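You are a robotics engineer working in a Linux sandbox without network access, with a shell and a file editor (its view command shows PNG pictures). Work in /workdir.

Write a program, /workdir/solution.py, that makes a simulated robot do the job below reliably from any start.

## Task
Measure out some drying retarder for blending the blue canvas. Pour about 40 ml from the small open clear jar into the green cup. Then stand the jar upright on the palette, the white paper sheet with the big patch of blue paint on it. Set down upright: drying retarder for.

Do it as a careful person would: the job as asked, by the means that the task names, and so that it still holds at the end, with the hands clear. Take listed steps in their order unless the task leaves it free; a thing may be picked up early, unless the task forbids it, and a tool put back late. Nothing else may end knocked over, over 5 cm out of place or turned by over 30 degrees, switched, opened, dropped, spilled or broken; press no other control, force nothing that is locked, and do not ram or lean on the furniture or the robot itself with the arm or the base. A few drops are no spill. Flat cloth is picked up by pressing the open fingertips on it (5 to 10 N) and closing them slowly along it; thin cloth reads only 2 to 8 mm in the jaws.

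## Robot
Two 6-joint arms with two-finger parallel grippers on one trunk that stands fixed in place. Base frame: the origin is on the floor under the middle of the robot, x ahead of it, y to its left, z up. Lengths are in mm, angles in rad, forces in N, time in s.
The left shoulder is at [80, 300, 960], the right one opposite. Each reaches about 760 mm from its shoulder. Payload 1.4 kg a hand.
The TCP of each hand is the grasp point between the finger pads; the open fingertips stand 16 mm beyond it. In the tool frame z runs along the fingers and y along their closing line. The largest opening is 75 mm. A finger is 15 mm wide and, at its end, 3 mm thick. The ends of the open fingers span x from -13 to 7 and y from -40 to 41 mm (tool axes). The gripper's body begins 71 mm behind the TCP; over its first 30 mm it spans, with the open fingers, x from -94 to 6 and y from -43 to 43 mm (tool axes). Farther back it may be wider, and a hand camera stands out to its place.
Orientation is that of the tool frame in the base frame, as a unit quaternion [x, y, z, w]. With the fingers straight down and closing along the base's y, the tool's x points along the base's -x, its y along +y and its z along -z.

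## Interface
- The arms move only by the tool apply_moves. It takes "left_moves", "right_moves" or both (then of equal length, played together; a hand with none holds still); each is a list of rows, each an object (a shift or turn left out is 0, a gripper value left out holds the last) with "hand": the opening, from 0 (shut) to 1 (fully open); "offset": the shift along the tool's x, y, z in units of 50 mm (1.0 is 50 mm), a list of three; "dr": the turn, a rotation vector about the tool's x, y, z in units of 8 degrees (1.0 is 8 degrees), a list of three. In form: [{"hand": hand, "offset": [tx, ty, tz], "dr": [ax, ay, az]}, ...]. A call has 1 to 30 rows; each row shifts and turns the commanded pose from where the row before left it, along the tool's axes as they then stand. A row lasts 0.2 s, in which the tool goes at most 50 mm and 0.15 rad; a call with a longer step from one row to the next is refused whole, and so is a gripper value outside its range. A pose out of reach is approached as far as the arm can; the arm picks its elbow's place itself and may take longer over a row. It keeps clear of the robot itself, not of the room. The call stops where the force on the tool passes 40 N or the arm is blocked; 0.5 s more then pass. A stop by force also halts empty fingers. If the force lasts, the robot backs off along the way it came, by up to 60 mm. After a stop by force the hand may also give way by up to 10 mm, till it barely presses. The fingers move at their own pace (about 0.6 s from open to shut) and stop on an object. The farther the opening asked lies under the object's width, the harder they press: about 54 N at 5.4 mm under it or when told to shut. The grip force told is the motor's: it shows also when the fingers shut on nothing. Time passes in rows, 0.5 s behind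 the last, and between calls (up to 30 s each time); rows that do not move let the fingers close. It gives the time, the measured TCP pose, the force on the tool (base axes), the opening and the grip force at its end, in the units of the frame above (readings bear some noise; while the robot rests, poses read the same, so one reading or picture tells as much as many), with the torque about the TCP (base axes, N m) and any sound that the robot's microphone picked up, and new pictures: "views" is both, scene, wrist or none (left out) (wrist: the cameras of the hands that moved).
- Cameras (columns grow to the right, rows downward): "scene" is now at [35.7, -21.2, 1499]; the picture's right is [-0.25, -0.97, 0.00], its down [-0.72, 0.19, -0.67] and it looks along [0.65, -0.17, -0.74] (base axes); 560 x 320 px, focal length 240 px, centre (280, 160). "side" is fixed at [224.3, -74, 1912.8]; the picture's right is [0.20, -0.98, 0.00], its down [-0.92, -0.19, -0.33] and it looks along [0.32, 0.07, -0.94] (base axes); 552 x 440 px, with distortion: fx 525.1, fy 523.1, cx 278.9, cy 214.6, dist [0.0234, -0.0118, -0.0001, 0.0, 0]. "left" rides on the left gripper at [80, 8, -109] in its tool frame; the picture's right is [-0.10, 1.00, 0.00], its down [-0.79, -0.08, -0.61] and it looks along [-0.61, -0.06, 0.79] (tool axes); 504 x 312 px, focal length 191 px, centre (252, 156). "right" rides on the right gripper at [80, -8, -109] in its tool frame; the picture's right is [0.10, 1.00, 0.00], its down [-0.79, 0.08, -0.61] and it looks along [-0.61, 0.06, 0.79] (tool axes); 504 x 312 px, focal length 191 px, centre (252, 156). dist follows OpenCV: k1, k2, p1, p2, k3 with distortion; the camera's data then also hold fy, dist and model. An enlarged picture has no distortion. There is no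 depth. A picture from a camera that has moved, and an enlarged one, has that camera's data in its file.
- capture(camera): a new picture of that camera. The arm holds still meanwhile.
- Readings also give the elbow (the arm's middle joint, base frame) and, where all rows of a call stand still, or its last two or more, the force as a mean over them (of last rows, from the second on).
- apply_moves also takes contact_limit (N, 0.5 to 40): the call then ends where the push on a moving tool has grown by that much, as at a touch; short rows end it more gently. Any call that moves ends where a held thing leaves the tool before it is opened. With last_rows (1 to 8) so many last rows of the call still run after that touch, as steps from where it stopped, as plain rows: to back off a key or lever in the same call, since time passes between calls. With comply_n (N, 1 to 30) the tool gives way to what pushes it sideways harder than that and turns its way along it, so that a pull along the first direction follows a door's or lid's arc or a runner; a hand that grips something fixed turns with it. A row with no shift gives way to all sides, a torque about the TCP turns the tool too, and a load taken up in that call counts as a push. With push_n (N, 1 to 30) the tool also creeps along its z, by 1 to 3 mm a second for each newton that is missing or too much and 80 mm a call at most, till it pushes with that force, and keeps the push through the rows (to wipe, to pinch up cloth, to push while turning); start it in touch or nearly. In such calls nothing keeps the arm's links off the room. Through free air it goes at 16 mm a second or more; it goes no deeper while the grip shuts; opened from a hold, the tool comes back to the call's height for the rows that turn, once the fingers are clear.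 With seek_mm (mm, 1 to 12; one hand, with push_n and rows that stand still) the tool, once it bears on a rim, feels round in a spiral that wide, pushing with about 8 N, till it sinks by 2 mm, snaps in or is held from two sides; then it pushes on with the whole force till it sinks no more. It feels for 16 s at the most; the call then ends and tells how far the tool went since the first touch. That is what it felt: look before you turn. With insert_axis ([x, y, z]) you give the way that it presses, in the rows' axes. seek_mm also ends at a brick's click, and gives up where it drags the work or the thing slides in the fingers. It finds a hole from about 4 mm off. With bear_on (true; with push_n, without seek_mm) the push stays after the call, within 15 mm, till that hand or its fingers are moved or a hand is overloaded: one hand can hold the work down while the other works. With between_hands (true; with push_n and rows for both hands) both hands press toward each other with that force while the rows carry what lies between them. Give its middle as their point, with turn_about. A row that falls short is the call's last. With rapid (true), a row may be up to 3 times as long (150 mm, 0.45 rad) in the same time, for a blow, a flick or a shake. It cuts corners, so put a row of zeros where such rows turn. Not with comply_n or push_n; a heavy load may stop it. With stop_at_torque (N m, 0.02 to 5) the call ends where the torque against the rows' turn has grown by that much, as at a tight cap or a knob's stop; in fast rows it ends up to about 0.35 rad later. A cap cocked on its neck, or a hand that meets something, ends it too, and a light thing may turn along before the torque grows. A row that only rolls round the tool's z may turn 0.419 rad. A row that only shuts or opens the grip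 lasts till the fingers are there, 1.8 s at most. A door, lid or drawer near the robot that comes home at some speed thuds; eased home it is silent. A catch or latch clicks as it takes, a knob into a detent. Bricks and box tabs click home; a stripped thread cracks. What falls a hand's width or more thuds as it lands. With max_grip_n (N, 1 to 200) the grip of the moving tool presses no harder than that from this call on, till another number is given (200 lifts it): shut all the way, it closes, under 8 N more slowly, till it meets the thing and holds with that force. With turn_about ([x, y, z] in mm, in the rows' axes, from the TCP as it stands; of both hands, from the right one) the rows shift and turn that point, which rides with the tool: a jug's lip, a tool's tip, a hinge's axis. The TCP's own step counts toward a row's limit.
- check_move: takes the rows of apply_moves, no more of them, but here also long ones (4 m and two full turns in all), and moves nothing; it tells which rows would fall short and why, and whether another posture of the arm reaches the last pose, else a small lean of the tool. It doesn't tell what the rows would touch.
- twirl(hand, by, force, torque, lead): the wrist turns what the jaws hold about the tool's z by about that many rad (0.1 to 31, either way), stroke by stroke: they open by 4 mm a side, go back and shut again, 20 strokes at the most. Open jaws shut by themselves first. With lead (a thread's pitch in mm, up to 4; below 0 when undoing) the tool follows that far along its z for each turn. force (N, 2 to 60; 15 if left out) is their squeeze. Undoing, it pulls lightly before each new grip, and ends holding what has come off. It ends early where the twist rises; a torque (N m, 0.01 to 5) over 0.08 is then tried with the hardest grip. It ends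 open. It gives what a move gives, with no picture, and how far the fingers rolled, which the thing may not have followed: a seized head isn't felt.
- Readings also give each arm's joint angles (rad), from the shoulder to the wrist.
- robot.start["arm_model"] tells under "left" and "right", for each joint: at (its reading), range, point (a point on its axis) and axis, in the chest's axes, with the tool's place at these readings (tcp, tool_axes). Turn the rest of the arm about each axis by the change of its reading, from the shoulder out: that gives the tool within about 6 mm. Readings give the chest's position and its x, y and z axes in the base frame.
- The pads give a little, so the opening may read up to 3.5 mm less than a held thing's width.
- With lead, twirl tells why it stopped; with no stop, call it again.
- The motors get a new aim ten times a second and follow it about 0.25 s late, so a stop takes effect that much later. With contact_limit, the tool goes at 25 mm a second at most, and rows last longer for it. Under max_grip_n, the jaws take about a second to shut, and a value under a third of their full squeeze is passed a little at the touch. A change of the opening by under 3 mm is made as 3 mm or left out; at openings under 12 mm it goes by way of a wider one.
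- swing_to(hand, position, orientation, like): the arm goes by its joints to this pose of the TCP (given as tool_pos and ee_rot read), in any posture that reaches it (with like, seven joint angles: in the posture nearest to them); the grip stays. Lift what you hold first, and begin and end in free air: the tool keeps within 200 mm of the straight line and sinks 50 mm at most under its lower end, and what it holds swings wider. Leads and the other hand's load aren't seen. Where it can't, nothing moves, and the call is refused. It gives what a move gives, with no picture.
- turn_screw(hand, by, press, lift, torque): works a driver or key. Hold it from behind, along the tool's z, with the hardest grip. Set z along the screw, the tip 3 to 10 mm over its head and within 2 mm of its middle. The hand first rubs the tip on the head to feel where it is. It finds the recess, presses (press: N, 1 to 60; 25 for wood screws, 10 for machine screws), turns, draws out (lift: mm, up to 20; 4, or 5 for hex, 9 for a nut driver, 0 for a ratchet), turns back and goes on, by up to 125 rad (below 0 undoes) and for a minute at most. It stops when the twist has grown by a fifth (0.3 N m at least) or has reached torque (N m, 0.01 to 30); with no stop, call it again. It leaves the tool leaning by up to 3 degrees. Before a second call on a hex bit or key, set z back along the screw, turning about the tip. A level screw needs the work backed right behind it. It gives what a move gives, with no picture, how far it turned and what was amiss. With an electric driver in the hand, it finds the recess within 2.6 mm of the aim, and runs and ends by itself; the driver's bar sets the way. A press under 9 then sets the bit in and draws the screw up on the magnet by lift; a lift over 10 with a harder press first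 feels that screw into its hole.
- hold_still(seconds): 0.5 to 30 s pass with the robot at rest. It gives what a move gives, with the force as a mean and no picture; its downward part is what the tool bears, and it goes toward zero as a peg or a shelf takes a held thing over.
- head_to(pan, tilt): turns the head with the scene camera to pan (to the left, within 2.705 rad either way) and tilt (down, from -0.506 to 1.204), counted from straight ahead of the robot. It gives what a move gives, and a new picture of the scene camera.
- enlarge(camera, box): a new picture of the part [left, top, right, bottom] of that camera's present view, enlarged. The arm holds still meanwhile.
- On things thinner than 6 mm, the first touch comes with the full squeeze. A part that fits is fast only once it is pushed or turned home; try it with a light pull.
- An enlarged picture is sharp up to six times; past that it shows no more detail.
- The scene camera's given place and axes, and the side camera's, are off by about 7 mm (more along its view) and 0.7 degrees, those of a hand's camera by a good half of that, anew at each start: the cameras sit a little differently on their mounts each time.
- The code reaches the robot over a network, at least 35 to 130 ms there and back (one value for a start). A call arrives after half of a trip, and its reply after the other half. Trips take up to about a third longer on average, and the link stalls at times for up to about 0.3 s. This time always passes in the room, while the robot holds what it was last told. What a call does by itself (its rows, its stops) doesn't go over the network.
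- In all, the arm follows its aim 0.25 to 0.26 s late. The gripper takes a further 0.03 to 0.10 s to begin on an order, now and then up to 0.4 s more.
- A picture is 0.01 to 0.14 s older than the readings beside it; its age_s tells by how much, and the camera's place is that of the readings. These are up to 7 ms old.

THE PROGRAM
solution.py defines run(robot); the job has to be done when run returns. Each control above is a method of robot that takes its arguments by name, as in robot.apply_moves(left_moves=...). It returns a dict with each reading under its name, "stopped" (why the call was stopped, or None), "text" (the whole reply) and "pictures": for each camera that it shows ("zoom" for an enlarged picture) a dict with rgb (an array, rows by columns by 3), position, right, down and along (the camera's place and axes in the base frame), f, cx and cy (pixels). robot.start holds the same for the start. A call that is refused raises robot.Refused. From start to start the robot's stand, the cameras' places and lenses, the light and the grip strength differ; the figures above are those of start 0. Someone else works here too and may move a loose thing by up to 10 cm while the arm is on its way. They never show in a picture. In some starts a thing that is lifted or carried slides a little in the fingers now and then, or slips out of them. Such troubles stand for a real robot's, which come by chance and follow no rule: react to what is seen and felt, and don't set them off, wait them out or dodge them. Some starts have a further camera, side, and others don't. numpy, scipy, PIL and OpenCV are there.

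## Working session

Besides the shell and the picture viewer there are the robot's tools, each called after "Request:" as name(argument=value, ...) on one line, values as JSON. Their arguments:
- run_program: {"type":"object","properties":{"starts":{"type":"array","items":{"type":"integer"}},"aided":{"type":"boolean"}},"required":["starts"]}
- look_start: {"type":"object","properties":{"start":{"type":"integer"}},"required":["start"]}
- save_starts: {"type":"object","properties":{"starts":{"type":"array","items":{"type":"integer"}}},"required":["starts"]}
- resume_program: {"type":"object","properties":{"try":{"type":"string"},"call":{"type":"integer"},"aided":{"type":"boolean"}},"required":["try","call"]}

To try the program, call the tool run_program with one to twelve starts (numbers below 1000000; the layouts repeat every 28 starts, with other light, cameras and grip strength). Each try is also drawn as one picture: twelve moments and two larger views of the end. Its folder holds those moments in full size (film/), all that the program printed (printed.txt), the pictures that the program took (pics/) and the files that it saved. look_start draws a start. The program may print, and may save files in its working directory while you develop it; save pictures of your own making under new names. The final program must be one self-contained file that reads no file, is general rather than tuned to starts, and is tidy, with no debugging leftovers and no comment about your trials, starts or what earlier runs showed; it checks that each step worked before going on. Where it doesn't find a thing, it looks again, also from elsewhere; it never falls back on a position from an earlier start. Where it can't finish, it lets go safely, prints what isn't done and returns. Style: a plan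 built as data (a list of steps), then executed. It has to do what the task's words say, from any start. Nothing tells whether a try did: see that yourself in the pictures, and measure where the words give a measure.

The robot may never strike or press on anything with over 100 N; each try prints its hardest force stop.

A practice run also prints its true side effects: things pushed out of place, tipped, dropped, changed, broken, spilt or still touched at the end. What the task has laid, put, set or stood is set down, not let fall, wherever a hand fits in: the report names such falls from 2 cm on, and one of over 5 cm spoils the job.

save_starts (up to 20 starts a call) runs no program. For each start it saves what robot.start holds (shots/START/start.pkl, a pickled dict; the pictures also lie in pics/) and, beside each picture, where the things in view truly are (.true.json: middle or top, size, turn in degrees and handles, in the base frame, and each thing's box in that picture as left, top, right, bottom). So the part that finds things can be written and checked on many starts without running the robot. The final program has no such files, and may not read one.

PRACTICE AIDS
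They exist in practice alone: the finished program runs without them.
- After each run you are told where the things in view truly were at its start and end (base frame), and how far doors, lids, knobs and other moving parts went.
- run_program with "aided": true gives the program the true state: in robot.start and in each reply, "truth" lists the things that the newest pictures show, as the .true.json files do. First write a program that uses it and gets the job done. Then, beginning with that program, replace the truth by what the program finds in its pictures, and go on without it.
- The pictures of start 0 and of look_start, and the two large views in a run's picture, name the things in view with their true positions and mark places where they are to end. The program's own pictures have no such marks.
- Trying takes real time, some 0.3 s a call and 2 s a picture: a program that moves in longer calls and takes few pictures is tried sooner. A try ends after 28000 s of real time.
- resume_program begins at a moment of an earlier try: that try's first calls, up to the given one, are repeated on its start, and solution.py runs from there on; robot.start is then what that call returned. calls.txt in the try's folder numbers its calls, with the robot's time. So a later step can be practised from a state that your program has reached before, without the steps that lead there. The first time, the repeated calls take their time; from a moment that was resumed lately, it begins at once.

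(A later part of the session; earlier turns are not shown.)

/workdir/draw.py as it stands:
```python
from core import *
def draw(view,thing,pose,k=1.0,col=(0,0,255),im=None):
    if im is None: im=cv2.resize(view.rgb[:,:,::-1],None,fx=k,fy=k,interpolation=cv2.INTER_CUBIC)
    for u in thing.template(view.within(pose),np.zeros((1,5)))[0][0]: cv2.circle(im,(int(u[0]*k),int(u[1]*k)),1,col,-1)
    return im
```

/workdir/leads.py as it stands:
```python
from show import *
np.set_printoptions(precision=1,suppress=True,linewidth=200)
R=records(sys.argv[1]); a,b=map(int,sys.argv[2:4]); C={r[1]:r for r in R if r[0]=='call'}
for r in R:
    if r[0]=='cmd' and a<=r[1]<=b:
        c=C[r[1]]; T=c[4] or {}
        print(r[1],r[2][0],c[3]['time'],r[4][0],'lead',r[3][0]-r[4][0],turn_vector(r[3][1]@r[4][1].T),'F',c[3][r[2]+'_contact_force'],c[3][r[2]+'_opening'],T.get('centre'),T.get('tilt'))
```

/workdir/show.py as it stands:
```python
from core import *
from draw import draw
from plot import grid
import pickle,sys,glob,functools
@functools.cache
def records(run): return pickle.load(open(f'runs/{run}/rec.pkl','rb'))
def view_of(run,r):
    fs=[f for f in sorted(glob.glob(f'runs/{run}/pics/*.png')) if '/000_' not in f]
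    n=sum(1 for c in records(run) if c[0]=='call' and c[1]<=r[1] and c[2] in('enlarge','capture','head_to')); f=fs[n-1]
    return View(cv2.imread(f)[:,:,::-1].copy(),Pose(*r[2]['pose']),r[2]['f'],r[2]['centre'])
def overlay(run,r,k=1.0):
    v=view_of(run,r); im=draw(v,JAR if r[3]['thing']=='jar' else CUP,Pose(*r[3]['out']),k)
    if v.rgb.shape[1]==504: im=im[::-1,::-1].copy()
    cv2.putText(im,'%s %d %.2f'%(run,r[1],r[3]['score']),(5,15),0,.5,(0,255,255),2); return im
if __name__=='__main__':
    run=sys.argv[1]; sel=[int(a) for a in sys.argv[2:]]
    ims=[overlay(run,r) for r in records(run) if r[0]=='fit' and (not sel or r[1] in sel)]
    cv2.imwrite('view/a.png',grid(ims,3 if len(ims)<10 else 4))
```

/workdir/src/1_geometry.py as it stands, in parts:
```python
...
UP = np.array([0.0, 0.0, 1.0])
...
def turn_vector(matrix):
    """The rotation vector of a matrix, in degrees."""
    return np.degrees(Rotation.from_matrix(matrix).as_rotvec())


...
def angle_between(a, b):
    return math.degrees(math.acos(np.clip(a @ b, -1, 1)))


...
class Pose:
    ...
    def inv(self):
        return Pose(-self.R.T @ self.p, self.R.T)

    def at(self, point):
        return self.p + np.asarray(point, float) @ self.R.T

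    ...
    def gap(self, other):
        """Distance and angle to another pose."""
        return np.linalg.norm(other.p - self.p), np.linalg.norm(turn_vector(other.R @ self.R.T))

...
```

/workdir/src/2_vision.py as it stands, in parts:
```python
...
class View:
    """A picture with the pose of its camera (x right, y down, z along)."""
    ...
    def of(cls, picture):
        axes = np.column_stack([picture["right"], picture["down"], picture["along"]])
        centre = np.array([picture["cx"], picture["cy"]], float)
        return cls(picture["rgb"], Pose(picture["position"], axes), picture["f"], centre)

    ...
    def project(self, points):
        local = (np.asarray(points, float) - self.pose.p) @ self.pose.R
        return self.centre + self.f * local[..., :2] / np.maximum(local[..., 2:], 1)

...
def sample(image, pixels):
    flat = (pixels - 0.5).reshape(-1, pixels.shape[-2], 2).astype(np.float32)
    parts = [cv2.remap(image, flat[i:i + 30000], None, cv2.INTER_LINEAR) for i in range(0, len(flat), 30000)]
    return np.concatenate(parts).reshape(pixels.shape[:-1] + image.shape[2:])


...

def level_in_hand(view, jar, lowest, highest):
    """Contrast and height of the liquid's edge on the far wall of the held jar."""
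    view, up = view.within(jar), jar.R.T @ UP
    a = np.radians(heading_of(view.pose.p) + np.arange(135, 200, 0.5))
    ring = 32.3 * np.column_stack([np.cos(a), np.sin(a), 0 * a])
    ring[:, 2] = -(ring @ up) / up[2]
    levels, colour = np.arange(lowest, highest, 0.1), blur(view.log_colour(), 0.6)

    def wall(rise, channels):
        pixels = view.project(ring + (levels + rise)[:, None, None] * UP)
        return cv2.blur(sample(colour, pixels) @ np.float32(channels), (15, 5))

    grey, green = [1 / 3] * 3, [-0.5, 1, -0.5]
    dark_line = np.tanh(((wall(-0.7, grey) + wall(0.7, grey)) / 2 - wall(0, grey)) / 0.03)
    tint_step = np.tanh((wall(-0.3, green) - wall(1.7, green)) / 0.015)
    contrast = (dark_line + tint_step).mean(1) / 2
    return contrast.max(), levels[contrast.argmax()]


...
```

Request:
run_program(starts=[1,8,9,10,11,12], aided=true)

```text
start 1: the program ran to its end; ended at 166 s after 112 calls; force stops 0; side effects: none; picture: runs/015_start1/film.png
truly, at the start (base frame, mm): drying retarder jar middle [493.0, -19.0, 901.0], turned 82.0 degrees; mixing cup middle [530.0, 300.0, 910.0], turned 90.0 degrees; palette sheet middle [595.0, -224.0, 862.0], its own corners [[773.0, -262.0, 860.0], [572.0, -43.0, 860.0], [426.0, -187.0, 896.0], [618.0, -404.0, 860.0]], 100% lying open; blue flat brush middle [440.0, 289.0, 866.0], turned -94.0 degrees; blue flat brush bristles middle [433.0, 184.0, 864.0], turned to 0.3 degrees (shut 0.0, open 55.0); reading glasses middle [473.0, 409.0, 876.0], turned 139.0 degrees; drying retarder jar lid middle [565.0, -419.0, 867.0], turned 90.0 degrees; glasses right arm middle [477.0, 421.0, 865.0], turned to 0.0 degrees (shut 0.0, open 87.0); glasses left arm middle [491.0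, 421.0, 865.0], turned to -0.0 degrees (shut 0.0, open 77.0); clear dust cap middle [662.0, -370.0, 876.0], turned 90.0 degrees; titanium white tube cap middle [725.0, -386.0, 880.0], turned 78.0 degrees; titanium white paint tube middle [707.0, -448.0, 871.0], turned 78.0 degrees; rinse water tub middle [645.0, 431.0, 919.0], turned 147.0 degrees
truly, at the end (base frame, mm): drying retarder jar middle [533.0, -185.0, 901.0], turned 51.0 degrees; mixing cup middle [530.0, 300.0, 910.0], turned 90.0 degrees; palette sheet middle [595.0, -224.0, 861.0], its own corners [[773.0, -262.0, 860.0], [572.0, -43.0, 860.0], [423.0, -186.0, 888.0], [618.0, -404.0, 860.0]], 100% lying open; reading glasses middle [473.0, 409.0, 876.0], turned 139.0 degrees; glasses right arm middle [477.0, 421.0, 865.0], turned to 0.0 degrees (shut 0.0, open 87.0); glasses left arm middle [491.0, 421.0, 865.0], turned to -0.0 degrees (shut 0.0, open 77.0); blue flat brush middle [440.0, 289.0, 866.0], turned -94.0 degrees; drying retarder jar lid middle [565.0, -419.0, 867.0], turned 90.0 degrees; rinse water tub middle [645.0, 431.0, 919.0], turned 147.0 degrees; blue flat brush bristles middle [433.0, 184.0, 864.0], turned to 0.3 degrees (shut 0.0, open 55.0); clear dust cap middle [662.0, -370.0, 876.0], turned 90.0 degrees; titanium white paint tube middle [707.0, -448.0, 871.0], turned 78.0 degrees; titanium white tube cap middle [725.0, -386.0, 880.0], turned 78.0 degrees
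truly, parts that move: blue flat brush bristles turns from 0 (shut) to 55 (open) degrees: 0.3 at the start, 0.3 to 0.3 on the way, 0.3 at the end; glasses right arm turns from 0 (shut) to 87 (open) degrees: 0 at the start, 0 to 0 on the way, 0 at the end; glasses left arm turns from 0 (shut) to 77 (open) degrees: -0 at the start, -0 to -0 on the way, -0 at the end; mist bottle button slides from 0 (shut) to 6 (open) mm: -0 at the start, -0 to -0 on the way, -0 at the end
Done: 41 ml are in the green cup and the jar stands on the palette.

start 8: the program ran to its end; ended at 193 s after 135 calls; force stops 0; side effects: none; picture: runs/015_start8/film.png
truly, at the start (base frame, mm): drying retarder jar middle [443.0, -19.0, 901.0], turned 82.0 degrees; mixing cup middle [480.0, 300.0, 910.0], turned 90.0 degrees; palette sheet middle [545.0, -224.0, 862.0], its own corners [[723.0, -262.0, 860.0], [522.0, -43.0, 860.0], [376.0, -187.0, 896.0], [568.0, -404.0, 860.0]], 100% lying open; blue flat brush middle [390.0, 289.0, 866.0], turned -94.0 degrees; blue flat brush bristles middle [383.0, 184.0, 864.0], turned to 0.3 degrees (shut 0.0, open 55.0); reading glasses middle [423.0, 409.0, 876.0], turned 139.0 degrees; drying retarder jar lid middle [515.0, -419.0, 867.0], turned 90.0 degrees; glasses right arm middle [427.0, 421.0, 865.0], turned to 0.0 degrees (shut 0.0, open 87.0); glasses left arm middle [441.0, 421.0, 865.0], turned to -0.0 degrees (shut 0.0, open 77.0); clear dust cap middle [612.0, -370.0, 876.0], turned 90.0 degrees; titanium white tube cap middle [675.0, -386.0, 880.0], turned 78.0 degrees; titanium white paint tube middle [657.0, -448.0, 871.0], turned 78.0 degrees; rinse water tub middle [595.0, 431.0, 919.0], turned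 147.0 degrees; mist bottle middle [736.0, 342.0, 897.0], turned -20.0 degrees; mist bottle pump head middle [736.0, 342.0, 907.0], turned -20.0 degrees; mist bottle button middle [736.0, 342.0, 957.0], slid to -0.0 (shut 0.0, open 6.0)
truly, at the end (base frame, mm): drying retarder jar middle [495.0, -193.0, 901.0], turned 65.0 degrees; mixing cup middle [480.0, 300.0, 910.0], turned 90.0 degrees; palette sheet middle [545.0, -224.0, 862.0], its own corners [[723.0, -262.0, 860.0], [522.0, -43.0, 860.0], [376.0, -187.0, 898.0], [568.0, -404.0, 860.0]], 100% lying open; reading glasses middle [423.0, 409.0, 876.0], turned 139.0 degrees; glasses right arm middle [427.0, 421.0, 865.0], turned to 0.0 degrees (shut 0.0, open 87.0); glasses left arm middle [441.0, 421.0, 865.0], turned to -0.0 degrees (shut 0.0, open 77.0); drying retarder jar lid middle [515.0, -419.0, 867.0], turned 90.0 degrees; blue flat brush middle [390.0, 289.0, 866.0], turned -94.0 degrees; rinse water tub middle [595.0, 431.0, 919.0], turned 147.0 degrees; blue flat brush bristles middle [383.0, 184.0, 864.0], turned to 0.3 degrees (shut 0.0, open 55.0); clear dust cap middle [612.0, -370.0, 876.0], turned 90.0 degrees; titanium white paint tube middle [657.0, -448.0, 871.0], turned 78.0 degrees; titanium white tube cap middle [675.0, -386.0, 880.0], turned 78.0 degrees; mist bottle button middle [736.0, 342.0, 957.0], slid to -0.0 (shut 0.0, open 6.0); mist bottle pump head middle [736.0, 342.0, 907.0], turned -20.0 degrees
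truly, parts that move: blue flat brush bristles turns from 0 (shut) to 55 (open) degrees: 0.3 at the start, 0.3 to 0.3 on the way, 0.3 at the end; glasses right arm turns from 0 (shut) to 87 (open) degrees: 0 at the start, 0 to 0 on the way, 0 at the end; glasses left arm turns from 0 (shut) to 77 (open) degrees: -0 at the start, -0 to -0 on the way, -0 at the end; mist bottle button slides from 0 (shut) to 6 (open) mm: -0 at the start, -0 to -0 on the way, -0 at the end
Setback: the jar slipped out of the fingers.
Done: 40 ml are in the green cup and the jar stands on the palette.

start 9: the program ran to its end; ended at 161 s after 110 calls; force stops 0; side effects: none; picture: runs/015_start9/film.png
truly, at the start (base frame, mm): drying retarder jar middle [493.0, -19.0, 901.0], turned 82.0 degrees; mixing cup middle [530.0, 300.0, 910.0], turned 90.0 degrees; palette sheet middle [595.0, -224.0, 862.0], its own corners [[773.0, -262.0, 860.0], [572.0, -43.0, 860.0], [426.0, -187.0, 896.0], [618.0, -404.0, 860.0]], 100% lying open; blue flat brush middle [440.0, 289.0, 866.0], turned -94.0 degrees; blue flat brush bristles middle [433.0, 184.0, 864.0], turned to 0.3 degrees (shut 0.0, open 55.0); reading glasses middle [473.0, 409.0, 876.0], turned 139.0 degrees; drying retarder jar lid middle [565.0, -419.0, 867.0], turned 90.0 degrees; glasses right arm middle [477.0, 421.0, 865.0], turned to 0.0 degrees (shut 0.0, open 87.0); glasses left arm middle [491.0, 421.0, 865.0], turned to -0.0 degrees (shut 0.0, open 77.0); clear dust cap middle [662.0, -370.0, 876.0], turned 90.0 degrees; titanium white tube cap middle [725.0, -386.0, 880.0], turned 78.0 degrees; titanium white paint tube middle [707.0, -448.0, 871.0], turned 78.0 degrees; rinse water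 tub middle [645.0, 431.0, 919.0], turned 147.0 degrees
truly, at the end (base frame, mm): drying retarder jar middle [537.0, -190.0, 901.0], turned 62.0 degrees; mixing cup middle [530.0, 300.0, 910.0], turned 90.0 degrees; palette sheet middle [595.0, -224.0, 861.0], its own corners [[773.0, -262.0, 860.0], [572.0, -43.0, 860.0], [425.0, -187.0, 893.0], [618.0, -404.0, 860.0]], 100% lying open; reading glasses middle [473.0, 409.0, 876.0], turned 139.0 degrees; glasses right arm middle [477.0, 421.0, 865.0], turned to 0.0 degrees (shut 0.0, open 87.0); glasses left arm middle [491.0, 421.0, 865.0], turned to -0.0 degrees (shut 0.0, open 77.0); blue flat brush middle [440.0, 289.0, 866.0], turned -94.0 degrees; drying retarder jar lid middle [565.0, -419.0, 867.0], turned 90.0 degrees; rinse water tub middle [645.0, 431.0, 919.0], turned 147.0 degrees; blue flat brush bristles middle [433.0, 184.0, 864.0], turned to 0.3 degrees (shut 0.0, open 55.0); clear dust cap middle [662.0, -370.0, 876.0], turned 90.0 degrees; titanium white paint tube middle [707.0, -448.0, 871.0], turned 78.0 degrees; titanium white tube cap middle [725.0, -386.0, 880.0], turned 78.0 degrees
truly, parts that move: blue flat brush bristles turns from 0 (shut) to 55 (open) degrees: 0.3 at the start, 0.3 to 0.3 on the way, 0.3 at the end; glasses right arm turns from 0 (shut) to 87 (open) degrees: 0 at the start, 0 to 0 on the way, 0 at the end; glasses left arm turns from 0 (shut) to 77 (open) degrees: -0 at the start, -0 to -0 on the way, -0 at the end; mist bottle button slides from 0 (shut) to 6 (open) mm: -0 at the start, -0 to -0 on the way, -0 at the end
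Done: 39 ml are in the green cup and the jar stands on the palette.

start 10: the program ran to its end; ended at 162 s after 112 calls; force stops 0; side effects: none; picture: runs/015_start10/film.png
truly, at the start (base frame, mm): drying retarder jar middle [493.0, -69.0, 901.0], turned 82.0 degrees; mixing cup middle [530.0, 250.0, 910.0], turned 90.0 degrees; palette sheet middle [595.0, -274.0, 862.0], its own corners [[773.0, -312.0, 860.0], [572.0, -93.0, 860.0], [426.0, -237.0, 896.0], [618.0, -454.0, 860.0]], 100% lying open; blue flat brush middle [440.0, 239.0, 866.0], turned -94.0 degrees; reading glasses middle [473.0, 359.0, 876.0], turned 139.0 degrees; glasses right arm middle [477.0, 371.0, 865.0], turned to 0.0 degrees (shut 0.0, open 87.0); glasses left arm middle [491.0, 371.0, 865.0], turned to -0.0 degrees (shut 0.0, open 77.0); blue flat brush bristles middle [433.0, 134.0, 864.0], turned to 0.3 degrees (shut 0.0, open 55.0); drying retarder jar lid middle [565.0, -469.0, 867.0], turned 90.0 degrees; clear dust cap middle [662.0, -420.0, 876.0], turned 90.0 degrees; rinse water tub middle [645.0, 381.0, 919.0], turned 147.0 degrees; titanium white tube cap middle [725.0, -436.0, 880.0], turned 78.0 degrees; titanium white paint tube middle [707.0, -498.0, 871.0], turned 78.0 degrees
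truly, at the end (base frame, mm): drying retarder jar middle [550.0, -246.0, 901.0], turned 81.0 degrees; mixing cup middle [530.0, 250.0, 910.0], turned 90.0 degrees; palette sheet middle [595.0, -274.0, 862.0], its own corners [[773.0, -312.0, 860.0], [572.0, -93.0, 860.0], [426.0, -237.0, 897.0], [618.0, -454.0, 860.0]], 100% lying open; reading glasses middle [473.0, 359.0, 876.0], turned 139.0 degrees; glasses right arm middle [477.0, 371.0, 865.0], turned to 0.0 degrees (shut 0.0, open 87.0); glasses left arm middle [491.0, 371.0, 865.0], turned to -0.0 degrees (shut 0.0, open 77.0); drying retarder jar lid middle [565.0, -469.0, 867.0], turned 90.0 degrees; blue flat brush middle [440.0, 239.0, 866.0], turned -94.0 degrees; rinse water tub middle [645.0, 381.0, 919.0], turned 147.0 degrees; clear dust cap middle [662.0, -420.0, 876.0], turned 89.0 degrees; blue flat brush bristles middle [433.0, 134.0, 864.0], turned to 0.3 degrees (shut 0.0, open 55.0); titanium white paint tube middle [707.0, -498.0, 871.0], turned 78.0 degrees; titanium white tube cap middle [725.0, -436.0, 880.0], turned 78.0 degrees
truly, parts that move: glasses right arm turns from 0 (shut) to 87 (open) degrees: 0 at the start, 0 to 0 on the way, 0 at the end; glasses left arm turns from 0 (shut) to 77 (open) degrees: -0 at the start, -0 to -0 on the way, -0 at the end; blue flat brush bristles turns from 0 (shut) to 55 (open) degrees: 0.3 at the start, 0.3 to 0.3 on the way, 0.3 at the end; mist bottle button slides from 0 (shut) to 6 (open) mm: -0 at the start, -0 to -0 on the way, -0 at the end
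Done: 39 ml are in the green cup and the jar stands on the palette.

start 11: the program ran to its end; ended at 196 s after 133 calls; force stops 0; side effects: none; picture: runs/015_start11/film.png
truly, at the start (base frame, mm): drying retarder jar middle [493.0, -19.0, 901.0], turned 82.0 degrees; mixing cup middle [530.0, 300.0, 910.0], turned 90.0 degrees; palette sheet middle [595.0, -224.0, 862.0], its own corners [[773.0, -262.0, 860.0], [572.0, -43.0, 860.0], [426.0, -187.0, 896.0], [618.0, -404.0, 860.0]], 100% lying open; blue flat brush middle [440.0, 289.0, 866.0], turned -94.0 degrees; blue flat brush bristles middle [433.0, 184.0, 864.0], turned to 0.3 degrees (shut 0.0, open 55.0); reading glasses middle [473.0, 409.0, 876.0], turned 139.0 degrees; drying retarder jar lid middle [565.0, -419.0, 867.0], turned 90.0 degrees; glasses right arm middle [477.0, 421.0, 865.0], turned to 0.0 degrees (shut 0.0, open 87.0); glasses left arm middle [491.0, 421.0, 865.0], turned to -0.0 degrees (shut 0.0, open 77.0); clear dust cap middle [662.0, -370.0, 876.0], turned 90.0 degrees; titanium white tube cap middle [725.0, -386.0, 880.0], turned 78.0 degrees; titanium white paint tube middle [707.0, -448.0, 871.0], turned 78.0 degrees; rinse water tub middle [645.0, 431.0, 919.0], turned 147.0 degrees
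truly, at the end (base frame, mm): drying retarder jar middle [541.0, -188.0, 901.0], turned 49.0 degrees; mixing cup middle [530.0, 300.0, 910.0], turned 90.0 degrees; palette sheet middle [596.0, -224.0, 862.0], its own corners [[773.0, -263.0, 860.0], [573.0, -43.0, 860.0], [426.0, -187.0, 896.0], [618.0, -404.0, 860.0]], 100% lying open; reading glasses middle [473.0, 409.0, 876.0], turned 139.0 degrees; glasses right arm middle [477.0, 421.0, 865.0], turned to 0.0 degrees (shut 0.0, open 87.0); glasses left arm middle [491.0, 421.0, 865.0], turned to -0.0 degrees (shut 0.0, open 77.0); blue flat brush middle [440.0, 289.0, 866.0], turned -94.0 degrees; drying retarder jar lid middle [565.0, -419.0, 867.0], turned 90.0 degrees; rinse water tub middle [645.0, 431.0, 919.0], turned 147.0 degrees; blue flat brush bristles middle [433.0, 184.0, 864.0], turned to 0.3 degrees (shut 0.0, open 55.0); clear dust cap middle [662.0, -370.0, 876.0], turned 90.0 degrees; titanium white paint tube middle [707.0, -448.0, 871.0], turned 78.0 degrees; titanium white tube cap middle [725.0, -386.0, 880.0], turned 78.0 degrees
truly, parts that move: blue flat brush bristles turns from 0 (shut) to 55 (open) degrees: 0.3 at the start, 0.3 to 0.3 on the way, 0.3 at the end; glasses right arm turns from 0 (shut) to 87 (open) degrees: 0 at the start, 0 to 0 on the way, 0 at the end; glasses left arm turns from 0 (shut) to 77 (open) degrees: -0 at the start, -0 to -0 on the way, -0 at the end; mist bottle button slides from 0 (shut) to 6 (open) mm: -0 at the start, -0 to -0 on the way, -0 at the end
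Setback: the jar slipped out of the fingers.
Done: 39 ml are in the green cup and the jar stands on the palette.

start 12: the program ran to its end; ended at 163 s after 111 calls; force stops 0; side effects: none; picture: runs/015_start12/film.png
truly, at the start (base frame, mm): drying retarder jar middle [493.0, -69.0, 901.0], turned 82.0 degrees; mixing cup middle [530.0, 250.0, 910.0], turned 90.0 degrees; palette sheet middle [595.0, -274.0, 862.0], its own corners [[773.0, -312.0, 860.0], [572.0, -93.0, 860.0], [426.0, -237.0, 896.0], [618.0, -454.0, 860.0]], 100% lying open; blue flat brush middle [440.0, 239.0, 866.0], turned -94.0 degrees; reading glasses middle [473.0, 359.0, 876.0], turned 139.0 degrees; glasses right arm middle [477.0, 371.0, 865.0], turned to 0.0 degrees (shut 0.0, open 87.0); glasses left arm middle [491.0, 371.0, 865.0], turned to -0.0 degrees (shut 0.0, open 77.0); blue flat brush bristles middle [433.0, 134.0, 864.0], turned to 0.3 degrees (shut 0.0, open 55.0); drying retarder jar lid middle [565.0, -469.0, 867.0], turned 90.0 degrees; clear dust cap middle [662.0, -420.0, 876.0], turned 90.0 degrees; rinse water tub middle [645.0, 381.0, 919.0], turned 147.0 degrees; titanium white tube cap middle [725.0, -436.0, 880.0], turned 78.0 degrees; titanium white paint tube middle [707.0, -498.0, 871.0], turned 78.0 degrees
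truly, at the end (base frame, mm): drying retarder jar middle [538.0, -237.0, 901.0], turned 71.0 degrees; mixing cup middle [530.0, 250.0, 910.0], turned 90.0 degrees; palette sheet middle [595.0, -274.0, 861.0], its own corners [[773.0, -312.0, 860.0], [572.0, -93.0, 860.0], [425.0, -237.0, 893.0], [618.0, -454.0, 860.0]], 100% lying open; reading glasses middle [473.0, 359.0, 876.0], turned 139.0 degrees; glasses right arm middle [477.0, 371.0, 865.0], turned to 0.0 degrees (shut 0.0, open 87.0); glasses left arm middle [491.0, 371.0, 865.0], turned to -0.0 degrees (shut 0.0, open 77.0); drying retarder jar lid middle [565.0, -469.0, 867.0], turned 90.0 degrees; blue flat brush middle [440.0, 239.0, 866.0], turned -94.0 degrees; rinse water tub middle [645.0, 381.0, 919.0], turned 147.0 degrees; clear dust cap middle [662.0, -420.0, 876.0], turned 90.0 degrees; blue flat brush bristles middle [433.0, 134.0, 864.0], turned to 0.3 degrees (shut 0.0, open 55.0); titanium white paint tube middle [707.0, -498.0, 871.0], turned 78.0 degrees; titanium white tube cap middle [725.0, -436.0, 880.0], turned 78.0 degrees
truly, parts that move: glasses right arm turns from 0 (shut) to 87 (open) degrees: 0 at the start, 0 to 0 on the way, 0 at the end; glasses left arm turns from 0 (shut) to 77 (open) degrees: -0 at the start, -0 to -0 on the way, -0 at the end; blue flat brush bristles turns from 0 (shut) to 55 (open) degrees: 0.3 at the start, 0.3 to 0.3 on the way, 0.3 at the end; mist bottle button slides from 0 (shut) to 6 (open) mm: -0 at the start, -0 to -0 on the way, -0 at the end
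Done: 38 ml are in the green cup and the jar stands on the palette.
```

```bash
cd /workdir && for s in 1 8 9 10 11 12; do echo == $s; grep -E "level_|pour_to" runs/015_start$s/log.txt | sed 's/level_from_above/H/;s/level_in_hand/h/;s/pour_to//' | tr '\n' '|'; echo; grep -E "aim" runs/015_start$s/log.txt | tr '\n' '|'; echo;  done; echo; grep -E "check_load|\||survey" runs/015_start8/log.txt | cut -c1-150;  grep -E "check_load|\||survey" runs/015_start11/log.txt | cut -c1-150
```

```text
== 1
10 H 0.041 96.0|33 h 0.46 94.2|44  goal 71.0 reached 70.9|49 h 0.48 65.8|60  goal 73.7 reached 73.9|64 h 0.43 53.5|79 H 0.038 54.7|112 H 0.162 164.8|
70 aim 14.9 ([496.0, -23.0, 901.0], 1)|71 aim 4.4 ([496.0, -23.0, 901.0], 1)|103 aim 11.0 ([531.0, -185.0, 902.0], 1)|104 aim 4.8 ([532.0, -185.0, 902.0], 2)|
== 8
10 H 0.040 96.3|32 H 0.039 97.3|57 h 0.71 94.2|67  goal 71.0 reached 71.0|72 h 0.63 65.2|81  goal 73.7 reached 73.8|86 h 0.57 53.8|102 H 0.044 55.7|135 H 0.165 167.1|
93 aim 12.7 ([447.0, -21.0, 901.0], 1)|94 aim 4.8 ([448.0, -21.0, 901.0], 1)|126 aim 10.7 ([493.0, -194.0, 902.0], 1)|127 aim 4.5 ([494.0, -194.0, 902.0], 2)|
== 9
10 H 0.038 87.8|33 h 0.68 83.3|44  goal 74.0 reached 74.0|48 h 0.70 52.7|59  goal 76.3 reached 76.5|63 h 0.65 45.0|78 H 0.040 47.5|110 H 0.145 167.8|
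69 aim 11.9 ([495.0, -20.0, 901.0], 1)|70 aim 4.7 ([495.0, -21.0, 901.0], 1)|101 aim 11.0 ([536.0, -191.0, 902.0], 1)|102 aim 4.6 ([537.0, -190.0, 902.0], 2)|
== 10
10 H 0.041 96.0|34 h 0.52 92.9|47  goal 71.4 reached 71.7|52 h 0.55 63.2|62  goal 74.3 reached 74.2|67 h 0.57 54.2|83 H 0.032 56.7|112 H 0.160 167.1|
74 aim 12.0 ([495.0, -67.0, 901.0], 0)|75 aim 4.7 ([495.0, -68.0, 901.0], 0)|103 aim 17.6 ([545.0, -247.0, 903.0], 5)|104 aim 4.8 ([547.0, -247.0, 904.0], 6)|
== 11
10 H 0.043 99.0|32 H 0.046 99.0|56 h 0.66 97.8|66  goal 70.0 reached 69.8|71 h 0.66 69.8|82  goal 72.8 reached 72.8|86 h 0.60 58.4|102 H 0.039 60.3|133 H 0.168 166.5|
93 aim 14.4 ([495.0, -19.0, 901.0], 1)|94 aim 4.5 ([495.0, -19.0, 901.0], 1)|124 aim 11.7 ([539.0, -189.0, 901.0], 0)|125 aim 4.5 ([541.0, -188.0, 901.0], 0)|
== 12
10 H 0.046 97.0|36 h 0.49 95.5|48  goal 70.7 reached 70.4|53 h 0.66 69.8|63  goal 73.9 reached 73.7|68 h 0.63 57.4|83 H 0.040 59.0|111 H 0.161 165.2|
74 aim 13.2 ([492.0, -73.0, 901.0], 0)|75 aim 4.7 ([493.0, -74.0, 901.0], 0)|102 aim 11.6 ([536.0, -237.0, 902.0], 1)|103 aim 4.8 ([538.0, -237.0, 902.0], 1)|

10 survey poured 0.0 jar [440.4 -15.3 855.3] cup [473.5 300.1 855.3] spot [ 483.4 -189.4  855.3] ([443.0, -19.0, 901.0], 0)
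22 check_load [ 5.1 -0.6 35.3] open 65.8 ([443.0, -19.0, 901.0], 0)
32 survey poured 0.0 jar [443.5 -14.2 850.4] cup [473.6 300.  855.3] spot [ 483.4 -189.5  855.3] ([443.0, -18.0, 901.0], 0)
45 check_load [ 5.5 -0.6 35.1] open 65.8 ([443.0, -18.0, 901.0], 0)
48 check_load [ 5.5 -0.6 35.1] open 65.8 ([443.0, -17.0, 945.0], 1)
57 check_load [10.2 -0.8 34.8] open 64.4 ([386.0, 191.0, 1034.0], 18)
60 check_load [15.4 -0.6 35.1] open 63.5 ([467.0, 243.0, 1015.0], 53)
72 check_load [15.4 -0.6 35.1] open 62.9 ([389.0, 191.0, 1035.0], 18)
75 check_load [15.4 -0.6 35.1] open 62.9 ([469.0, 243.0, 1012.0], 62)
86 check_load [17.1 -0.8 34.6] open 62.9 ([389.0, 192.0, 1034.0], 18)
90 check_load [17.1 -0.8 34.6] open 62.9 ([448.0, -20.0, 962.0], 1)
102 survey poured 40.5 jar [445.2 -17.7 856.1] cup [473.8 300.3 854.7] spot [ 484.1 -189.5  854.7] ([448.0, -21.0, 901.0], 0)
115 check_load [ 6.3  0.5 33.7] open 64.1 ([452.0, -21.0, 901.0], 0)
118 check_load [ 6.3  0.5 33.7] open 64.1 ([452.0, -20.0, 948.0], 0)
121 check_load [ 6.3  0.5 33.7] open 64.1 ([489.0, -194.0, 964.0], 1)
135 survey poured 40.5 jar [ 493.8 -189.5  855.2] cup [473.6 300.1 855.1] spot [ 512.3 -170.7  855.1] ([495.0, -193.0, 901.0], 0)
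10 survey poured 0.0 jar [497.  -11.8 861.8] cup [529.3 304.2 869. ] spot [ 531.3 -183.8  869. ] ([493.0, -19.0, 901.0], 0)
22 check_load [ 7.3 -0.3 34.9] open 65.7 ([493.0, -19.0, 901.0], 0)
24 | stopped in row 4 (left hand): the held thing left the tool; the commanded pose is now the measured one
32 survey poured 0.0 jar [496.5 -11.  864.3] cup [530.2 304.7 867.8] spot [ 532.6 -184.5  867.8] ([494.0, -19.0, 901.0], 0)
44 check_load [ 6.3 -0.4 34. ] open 64.3 ([495.0, -18.0, 901.0], 0)
47 check_load [ 5.5 -0.5 34.5] open 64.2 ([494.0, -18.0, 942.0], 2)
56 check_load [ 4.5 -0.4 38. ] open 64.2 ([441.0, 194.0, 1027.0], 17)
60 check_load [ 4.5 -0.4 38. ] open 64.2 ([520.0, 246.0, 1013.0], 54)
71 check_load [ 2.8 -0.4 44. ] open 64.1 ([442.0, 192.0, 1027.0], 14)
75 check_load [ 2.8 -0.4 44. ] open 64.1 ([519.0, 248.0, 1014.0], 61)
86 check_load [ 2.8 -0.4 44. ] open 64.0 ([441.0, 193.0, 1031.0], 20)
90 check_load [ 2.8 -0.4 44. ] open 64.0 ([494.0, -19.0, 958.0], 0)
102 survey poured 39.0 jar [496.5 -11.7 865.3] cup [529.7 304.4 868.6] spot [ 531.7 -184.3  868.6] ([495.0, -19.0, 901.0], 0)
114 check_load [ 6.8  0.1 34.7] open 65.4 ([495.0, -19.0, 901.0], 0)
117 check_load [ 6.8  0.1 34.7] open 65.4 ([495.0, -20.0, 940.0], 1)
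119 check_load [ 6.8  0.1 34.7] open 65.4 ([533.0, -186.0, 966.0], 1)
133 survey poured 39.0 jar [ 541.8 -180.3  864. ] cup [529.9 304.5 868.2] spot [ 566.4 -163.4  868.2] ([541.0, -188.0, 901.0], 0)
```

```bash
cd /workdir && cat > t19.py <<'EOF'
from show import *
np.set_printoptions(precision=1,suppress=True,linewidth=200)
for run in sys.argv[1:]:
    R=records(run); C={r[1]:r for r in R if r[0]=='call'}; prev={}; print('==',run)
    for r in R:
        if r[0]=='cmd':
            c=C[r[1]][3]; o=c[r[2]+'_opening']; p=prev.get(r[2])
            if r[6] is not None and p and p[3] and abs(o-p[0])>0.25: print(' ',r[1],r[2][0],'t %.1f-%.1f'%(p[1],c['time']),p[0],'->',o,'moved %.0f'%np.linalg.norm(r[4][0]-p[2]))
            prev[r[2]]=(o,c['time'],r[4][0],r[6] is not None)
        if r[0]=='fit' and r[3]['thing']=='jar' and r[3]['search'][1] in (7,14) and r[3]['search'][0] in (10,28):
            g=Pose(*r[3]['guess']); o=Pose(*r[3]['out']); d=g.inv()@o; mid=d.at(34*UP)-34*UP
            if np.linalg.norm(mid)>2.2 or g.gap(o)[1]>1.6 or r[3]['score']<.3: print('   fit',r[1],'%.2f'%r[3]['score'],mid,turn_vector(d.R),'tilt fit %.1f'%angle_between(UP,o.axis),'true',r[4].get('drying retarder jar',{}).get('tilt'))
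EOF
python3 t19.py 015_start{1,8,9,10,11,12} 014_start{1,4,8}; python3 leads.py 015_start10 92 106 | cut -c1-170; grep -E "^(8[4-9]|9[0-9]|10[0-4]) " runs/015_start10/log.txt | cut -c1-120
```

```text
== 015_start1
  24 l t 29.4-30.9 65.7 -> 65.4 moved 23
  26 l t 30.9-32.8 65.4 -> 64.6 moved 100
  27 l t 32.8-35.8 64.6 -> 64.2 moved 181
   fit 33 0.43 [-3.   0.  -1.2] [-1.1 -2.7  0. ] tilt fit 17.0 true 17
   fit 36 0.45 [ 0.5 -0.1 -0.9] [ 0.1 -3.4  0. ] tilt fit 52.0 true 53
   fit 49 0.45 [-1.3 -0.  -2.4] [ 1.5 -2.4  0. ] tilt fit 17.8 true 18
   fit 52 0.46 [ 1.1 -0.1 -1.2] [-0.6 -2.7  0. ] tilt fit 60.3 true 61
  59 l t 86.7-91.3 64.2 -> 63.8 moved 0
   fit 64 0.44 [ 0.5  0.  -1.5] [ 0.  -2.4  0. ] tilt fit 17.9 true 18
   fit 67 0.42 [-0.4  0.2 -3. ] [-0.1 -4.3  0. ] tilt fit 6.0 true 5
== 015_start8
   fit 45 0.37 [-0.4  0.4  0.4] [ 0.3 -2.   0. ] tilt fit 1.9 true 0
  50 l t 62.0-65.0 65.8 -> 64.4 moved 174
   fit 57 0.40 [-4.7  0.2 -0. ] [ 0.1 -1.9  0. ] tilt fit 18.2 true 18
  58 l t 71.0-74.8 64.4 -> 63.5 moved 101
   fit 60 0.38 [-5.1 -0.2 -1. ] [-0.4 -2.3  0. ] tilt fit 53.0 true 53
  62 l t 77.6-79.2 63.5 -> 63.2 moved 8
  63 l t 79.2-82.8 63.2 -> 62.9 moved 7
   fit 72 0.40 [-1.7  0.1 -0.1] [-1.2 -1.6  0. ] tilt fit 18.6 true 18
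   fit 75 0.36 [-2.  -0.1 -0.2] [-0.9 -1.5  0. ] tilt fit 61.4 true 62
   fit 86 0.40 [-1.7  0.1 -0.1] [-1. -2.  0.] tilt fit 18.5 true 18
== 015_start9
== 015_start10
  26 l t 30.8-32.2 65.8 -> 65.2 moved 28
   fit 37 0.42 [-2.4  0.   0. ] [0.3 0.8 0. ] tilt fit 54.3 true 54
  47 l t 62.4-67.1 65.2 -> 64.3 moved 18
   fit 52 0.42 [-5.6  0.2  0.3] [ 0.3 -0.8  0. ] tilt fit 19.2 true 19
  53 l t 73.6-77.2 64.3 -> 64.0 moved 102
  69 l t 104.9-108.5 63.8 -> 63.1 moved 239
   fit 71 0.42 [-3.2 -0.1 -0.4] [-0.3 -2.9  0. ] tilt fit 3.2 true 3
   fit 98 0.46 [ 2.3 -0.2 -2.8] [-0.7 -2.1  0. ] tilt fit 1.8 true 2
   fit 100 0.46 [-2.   0.3 -1.7] [-0.1 -3.5  0. ] tilt fit 4.6 true 4
== 015_start11
   fit 47 0.40 [ 0.8  0.1 -0.8] [ 0.1 -2.5  0. ] tilt fit 2.2 true 2
   fit 56 0.53 [ 1.4 -0.1 -3.8] [-0.7 -4.2  0. ] tilt fit 16.0 true 17
   fit 71 0.47 [ 2.7  0.  -6.2] [ 0.5 -5.8  0. ] tilt fit 13.9 true 14
== 015_start12
   fit 25 0.35 [2.8 0.1 2. ] [0.3 0.3 0. ] tilt fit 0.5 true 0
  49 l t 67.3-70.7 65.7 -> 65.0 moved 100
   fit 53 0.40 [-3.5 -0.1 -0.1] [ 0.  -0.3  0. ] tilt fit 19.7 true 19
  70 l t 105.8-109.6 65.0 -> 64.0 moved 245
   fit 71 0.40 [-1.8  0.1 -1.8] [ 0.2 -4.5  0. ] tilt fit 5.7 true 5
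== 014_start1
   fit 26 0.38 [2.2 0.3 0.4] [0.7 0.2 0. ] tilt fit 1.3 true 1
== 014_start4
   fit 23 0.36 [-2.4 -0.7 -0.8] [-0.1 -0.7  0. ] tilt fit 0.7 true 0
== 014_start8
  27 l t 31.9-34.8 65.5 -> 65.0 moved 180
   fit 31 0.40 [-3.3  0.1 -0.4] [-0.2 -1.   0. ] tilt fit 18.9 true 19
  42 l t 54.7-59.6 65.0 -> 64.4 moved 19
  48 l t 68.3-71.1 64.4 -> 63.8 moved 16
   fit 61 0.38 [-2.7 -0.3 -0.7] [-0.6 -1.2  0. ] tilt fit 18.0 true 18
  63 l t 94.8-98.4 63.8 -> 63.2 moved 235
   fit 64 0.36 [-2.8 -0.4 -0. ] [ 0.1 -0.5  0. ] tilt fit 0.8 true 0
   fit 96 0.22 [-2.2 -0.  -8.2] [-1.  -0.3  0. ] tilt fit 1.0 true 1
   fit 98 0.45 [-0.6 -0.  -8.9] [ 0.8 -2.3  0. ] tilt fit 1.8 true 1
  101 r t 144.1-145.7 64.1 -> 63.8 moved 18
92 r 138.4 [504.2 -70.  889.9] lead [ 0.9 -1.8 -3.4] [-0.2  0.5  0.1] F [-9.0, -2.9, -1.0] 75.0 [496.0, -68.0, 901.0] 0
94 r 140.2 [504.6 -70.1 890.2] lead [ 0.5 -1.7 -3.7] [-0.3  0.4  0. ] F [-5.2, -2.3, -1.1] 64.3 [495.0, -67.0, 901.0] 0
96 r 142.2 [500.8 -72.5 914.9] lead [ 4.3  0.7 16.6] [ 0.9 -1.9  0.1] F [-0.5, -0.4, -4.0] 64.0 [493.0, -69.0, 922.0] 1
97 r 143.4 [506.1 -69.6 938.3] lead [ 2.9  0.9 14.4] [ 0.9 -1.8  0.1] F [-0.3, 0.4, -3.2] 64.0 [498.0, -67.0, 946.0] 2
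99 r 146.4 [ 543.9 -246.7  958.8] lead [ 2.9 -0.5  8.6] [ 0.3 -1.1 -0.1] F [-0.5, -0.1, -2.2] 64.0 [537.0, -245.0, 965.0] 4
101 r 148.4 [ 545.2 -246.8  922. ] lead [ 4.  -1.5 -1. ] [ 0.3 -0.4 -0.1] F [-5.0, -1.2, -1.3] 64.0 [538.0, -247.0, 924.0] 3
102 r 149.4 [ 546.6 -248.7  912.6] lead [ 3.4 -0.3 -0.4] [ 0.  -0.3  0.1] F [-7.2, 0.0, -1.5] 64.0 [539.0, -248.0, 914.0] 3
103 r 152.4 [ 551.9 -246.7  900.8] lead [ -5.8  -0.8 -17.6] [-0.4  2.2  0.1] F [3.4, 0.3, 7.1] 64.0 [545.0, -247.0, 903.0] 5
104 r 153.6 [ 554.1 -247.8  901.6] lead [-2.2  1.1 -4.8] [-0.2  0.8  0.2] F [0.8, 0.4, -0.3] 64.0 [547.0, -247.0, 904.0] 6
105 r 154.5 [ 552.7 -247.3  899.2] lead [-0.8  0.6 -2.4] [-0.2  0.6  0.2] F [2.4, 0.5, 2.6] 75.0 [550.0, -246.0, 901.0] 0
106 r 156.9 [ 481.3 -254.8  934.5] lead [-4.   0.1  2.3] [-0.2  0.4  0.1] F [4.0, 0.9, 0.4] 75.0 [550.0, -246.0, 901.0] 0
85   fit jar (42, 30, 6) 0.48 [-19.    4.8  -9.8] [-0.1  2.9]
88   fit jar (14, 14, 3) 0.47 [ 4.8 -0.7 -0.1] [-0.2  0.5]
91   fit jar (8, 8, 3) 0.44 [-2.3 -2.9  0.4] [ 0.4 -0.3]
93   fit jar (7, 7, 3) 0.47 [-1.2 -0.4  0.2] [-0.   0.2]
95   fit jar (10, 7, 3) 0.46 [ 0.7 -0.4 -0.8] [0.3 0.4]
95 check_load [ 5.7  0.4 35.2] open 64.3 ([495.0, -67.0, 901.0], 0)
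98   fit jar (10, 7, 3) 0.46 [ 3.5 -0.6 -2.8] [-0.7 -2.1]
98 check_load [ 3.6  0.5 37.9] open 64.0 ([498.0, -67.0, 946.0], 2)
100   fit jar (10, 7, 3) 0.46 [ 0.   0.3 -1.6] [-0.1 -3.5]
100 check_load [ 6.   0.2 39.2] open 64.0 ([537.0, -245.0, 965.0], 4)
103 aim 17.6 ([545.0, -247.0, 903.0], 5)
104 aim 4.8 ([547.0, -247.0, 904.0], 6)
```

```bash
cd /workdir && python3 leads.py 015_start8 21 29 | cut -c1-170; python3 leads.py 015_start11 21 29 | cut -c1-170;  python3 leads.py 014_start1 21 29 | cut -c1-170; sed -n 20,26p runs/015_start8/calls.txt | cut -c1-220
```

```text
21 l 26.9 [451.5 -19.8 893.5] lead [ 0.  -0.7 -2.1] [-0.   0.8  0.2] F [-5.0, 3.0, 0.4] 65.8 [443.0, -19.0, 901.0] 0
23 l 29.5 [448.7 -18.7 922.9] lead [ 2.8 -1.8 13.5] [-1.4 -1.5  0.1] F [0.8, -0.4, -2.5] 61.5 [437.0, -15.0, 902.0] 1
24 l 30.7 [452.8 -21.  944.3] lead [ 1.4 -1.2  8. ] [-0.9 -0.9 -0.2] F [2.5, -2.2, -0.2] 53.6 [442.0, -18.0, 901.0] 1
25 l 31.7 [453.  -21.4 944.6] lead [ 1.2 -0.8  7.7] [-0.8 -0.8 -0.2] F [1.1, -0.9, -1.1] 74.5 [443.0, -18.0, 901.0] 0
26 l 34.0 [400.7  22.9 991.8] lead [-4.5  2.4  0.5] [ 0.2  0.2 -0.1] F [2.6, -2.1, 0.8] 74.5 [443.0, -18.0, 901.0] 0
27 l 34.8 [400.5  22.8 991.7] lead [-4.3  2.5  0.6] [ 0.2  0.3 -0.2] F [2.8, -2.7, 0.3] 74.5 [443.0, -18.0, 901.0] 0
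28 l 38.4 [ 333.7  452.1 1046.9] lead [2.  0.4 3.7] [ 0.2 -0.4 -0.1] F [-2.6, -3.3, -4.8] 74.5 [443.0, -18.0, 901.0] 0
21 l 27.8 [501.5 -20.6 891. ] lead [ 0.6 -1.3 -3.7] [-0.   0.3  0.2] F [-3.6, 3.3, 0.0] 65.7 [493.0, -19.0, 901.0] 0
23 l 29.9 [497.  -16.3 912.4] lead [ 5.1 -5.6 19.9] [-1.8 -2.3  0.2] F [0.4, -0.2, -4.6] 65.7 [489.0, -15.0, 921.0] 4
24 l 32.0 [508.9 -25.5 954.1] lead [0. 0. 0.] [0. 0. 0.] F [1.6, -0.3, 1.0] 0.0 [494.0, -19.0, 901.0] 0
25 l 33.4 [508.9 -25.6 954.1] lead [0.  0.1 0. ] [0. 0. 0.] F [0.2, 0.5, -0.5] 74.9 [494.0, -19.0, 901.0] 0
26 l 35.9 [451.9  17.2 993. ] lead [-3.7  1.3  1.1] [0.2 0.2 0. ] F [2.2, -1.1, -0.5] 74.9 [494.0, -19.0, 901.0] 0
27 l 36.6 [451.5  16.7 992.9] lead [-3.3  1.8  1.2] [0.1 0.2 0.1] F [3.8, -1.4, -0.1] 74.9 [494.0, -19.0, 901.0] 0
28 l 40.5 [ 334.4  450.  1046.8] lead [2.3 1.8 4.4] [ 0.3 -0.5 -0.3] F [-1.0, -2.4, -3.4] 74.9 [494.0, -19.0, 901.0] 0
22 l 27.3 [502.2 -21.  892. ] lead [ 1.1 -0.2 -4.9] [ 0.3  0.3 -0. ] F [-2.9, 2.1, 1.0] 65.4 [492.0, -20.0, 901.0] 0
24 l 29.4 [497.4 -16.4 912.7] lead [ 5.9 -4.8 19.4] [-1.5 -2.3  0.1] F [-5.0, 4.0, -3.9] 65.4 [488.0, -17.0, 921.0] 3
25 l 30.9 [502.  -20.6 935.4] lead [ 6.  -5.6 21.3] [-1.7 -2.7  0.1] F [-3.4, 3.9, -3.8] 65.4 [493.0, -20.0, 943.0] 1
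27 l 32.6 [ 473.9   -0.2 1020.9] lead [0. 0. 0.] [0. 0. 0.] F [1.3, -1.0, -0.9] 0.0 [482.0, -23.0, 901.0] 0
20 25.1 s enlarge
21 26.9 s apply_moves
22 26.9 s enlarge
23 29.5 s apply_moves
24 30.7 s apply_moves
25 31.7 s apply_moves
26 34.0 s apply_moves
```

View /workdir/runs/015_start8/film.png

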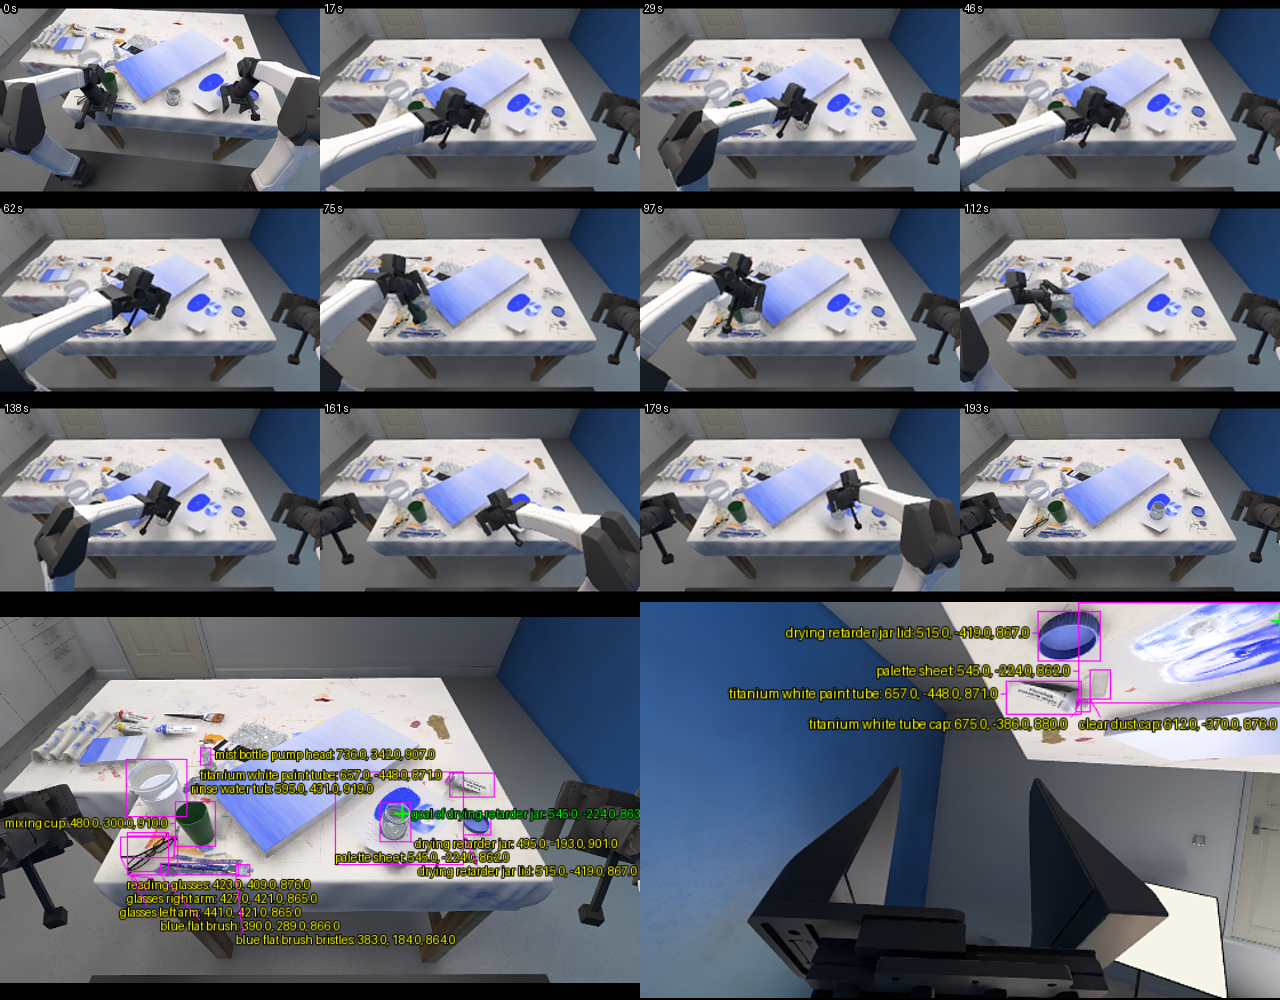

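```bash
cd /workdir && cat > t20.py <<'EOF'
from show import *
import json
ims=[]
for run,n in (('015_start9',0),('015_start9',-1)):
    f=sorted(glob.glob(f'runs/{run}/pics/*_scene.png'))[1:][n]; j=json.load(open(f[:-3]+'json')); j['rgb']=cv2.imread(f)[:,:,::-1].copy(); v=View.of(j)
    xs,ys=np.meshgrid(np.arange(800,400,-.8),np.arange(-20,-420,-.8),indexing='ij'); P=np.dstack([xs,ys,0*xs+860])
    im=sample(v.rgb,v.project(P))[:,:,::-1].copy()
    px=lambda p:(int((-20-p[1])/.8),int((800-p[0])/.8))
    cs=[(773,-262),(572,-43),(426,-187),(618,-404)]
    cv2.polylines(im,[np.array([px(c) for c in cs])],True,(0,0,255),1); cv2.circle(im,px((595,-224)),3,(0,255,0),-1); cv2.circle(im,px((537,-190)),42,(0,0,0),1)
    ims.append(im)
cv2.imwrite('view/a.png',np.hstack(ims))
EOF
python3 t20.py
```

```text
(no output)
```

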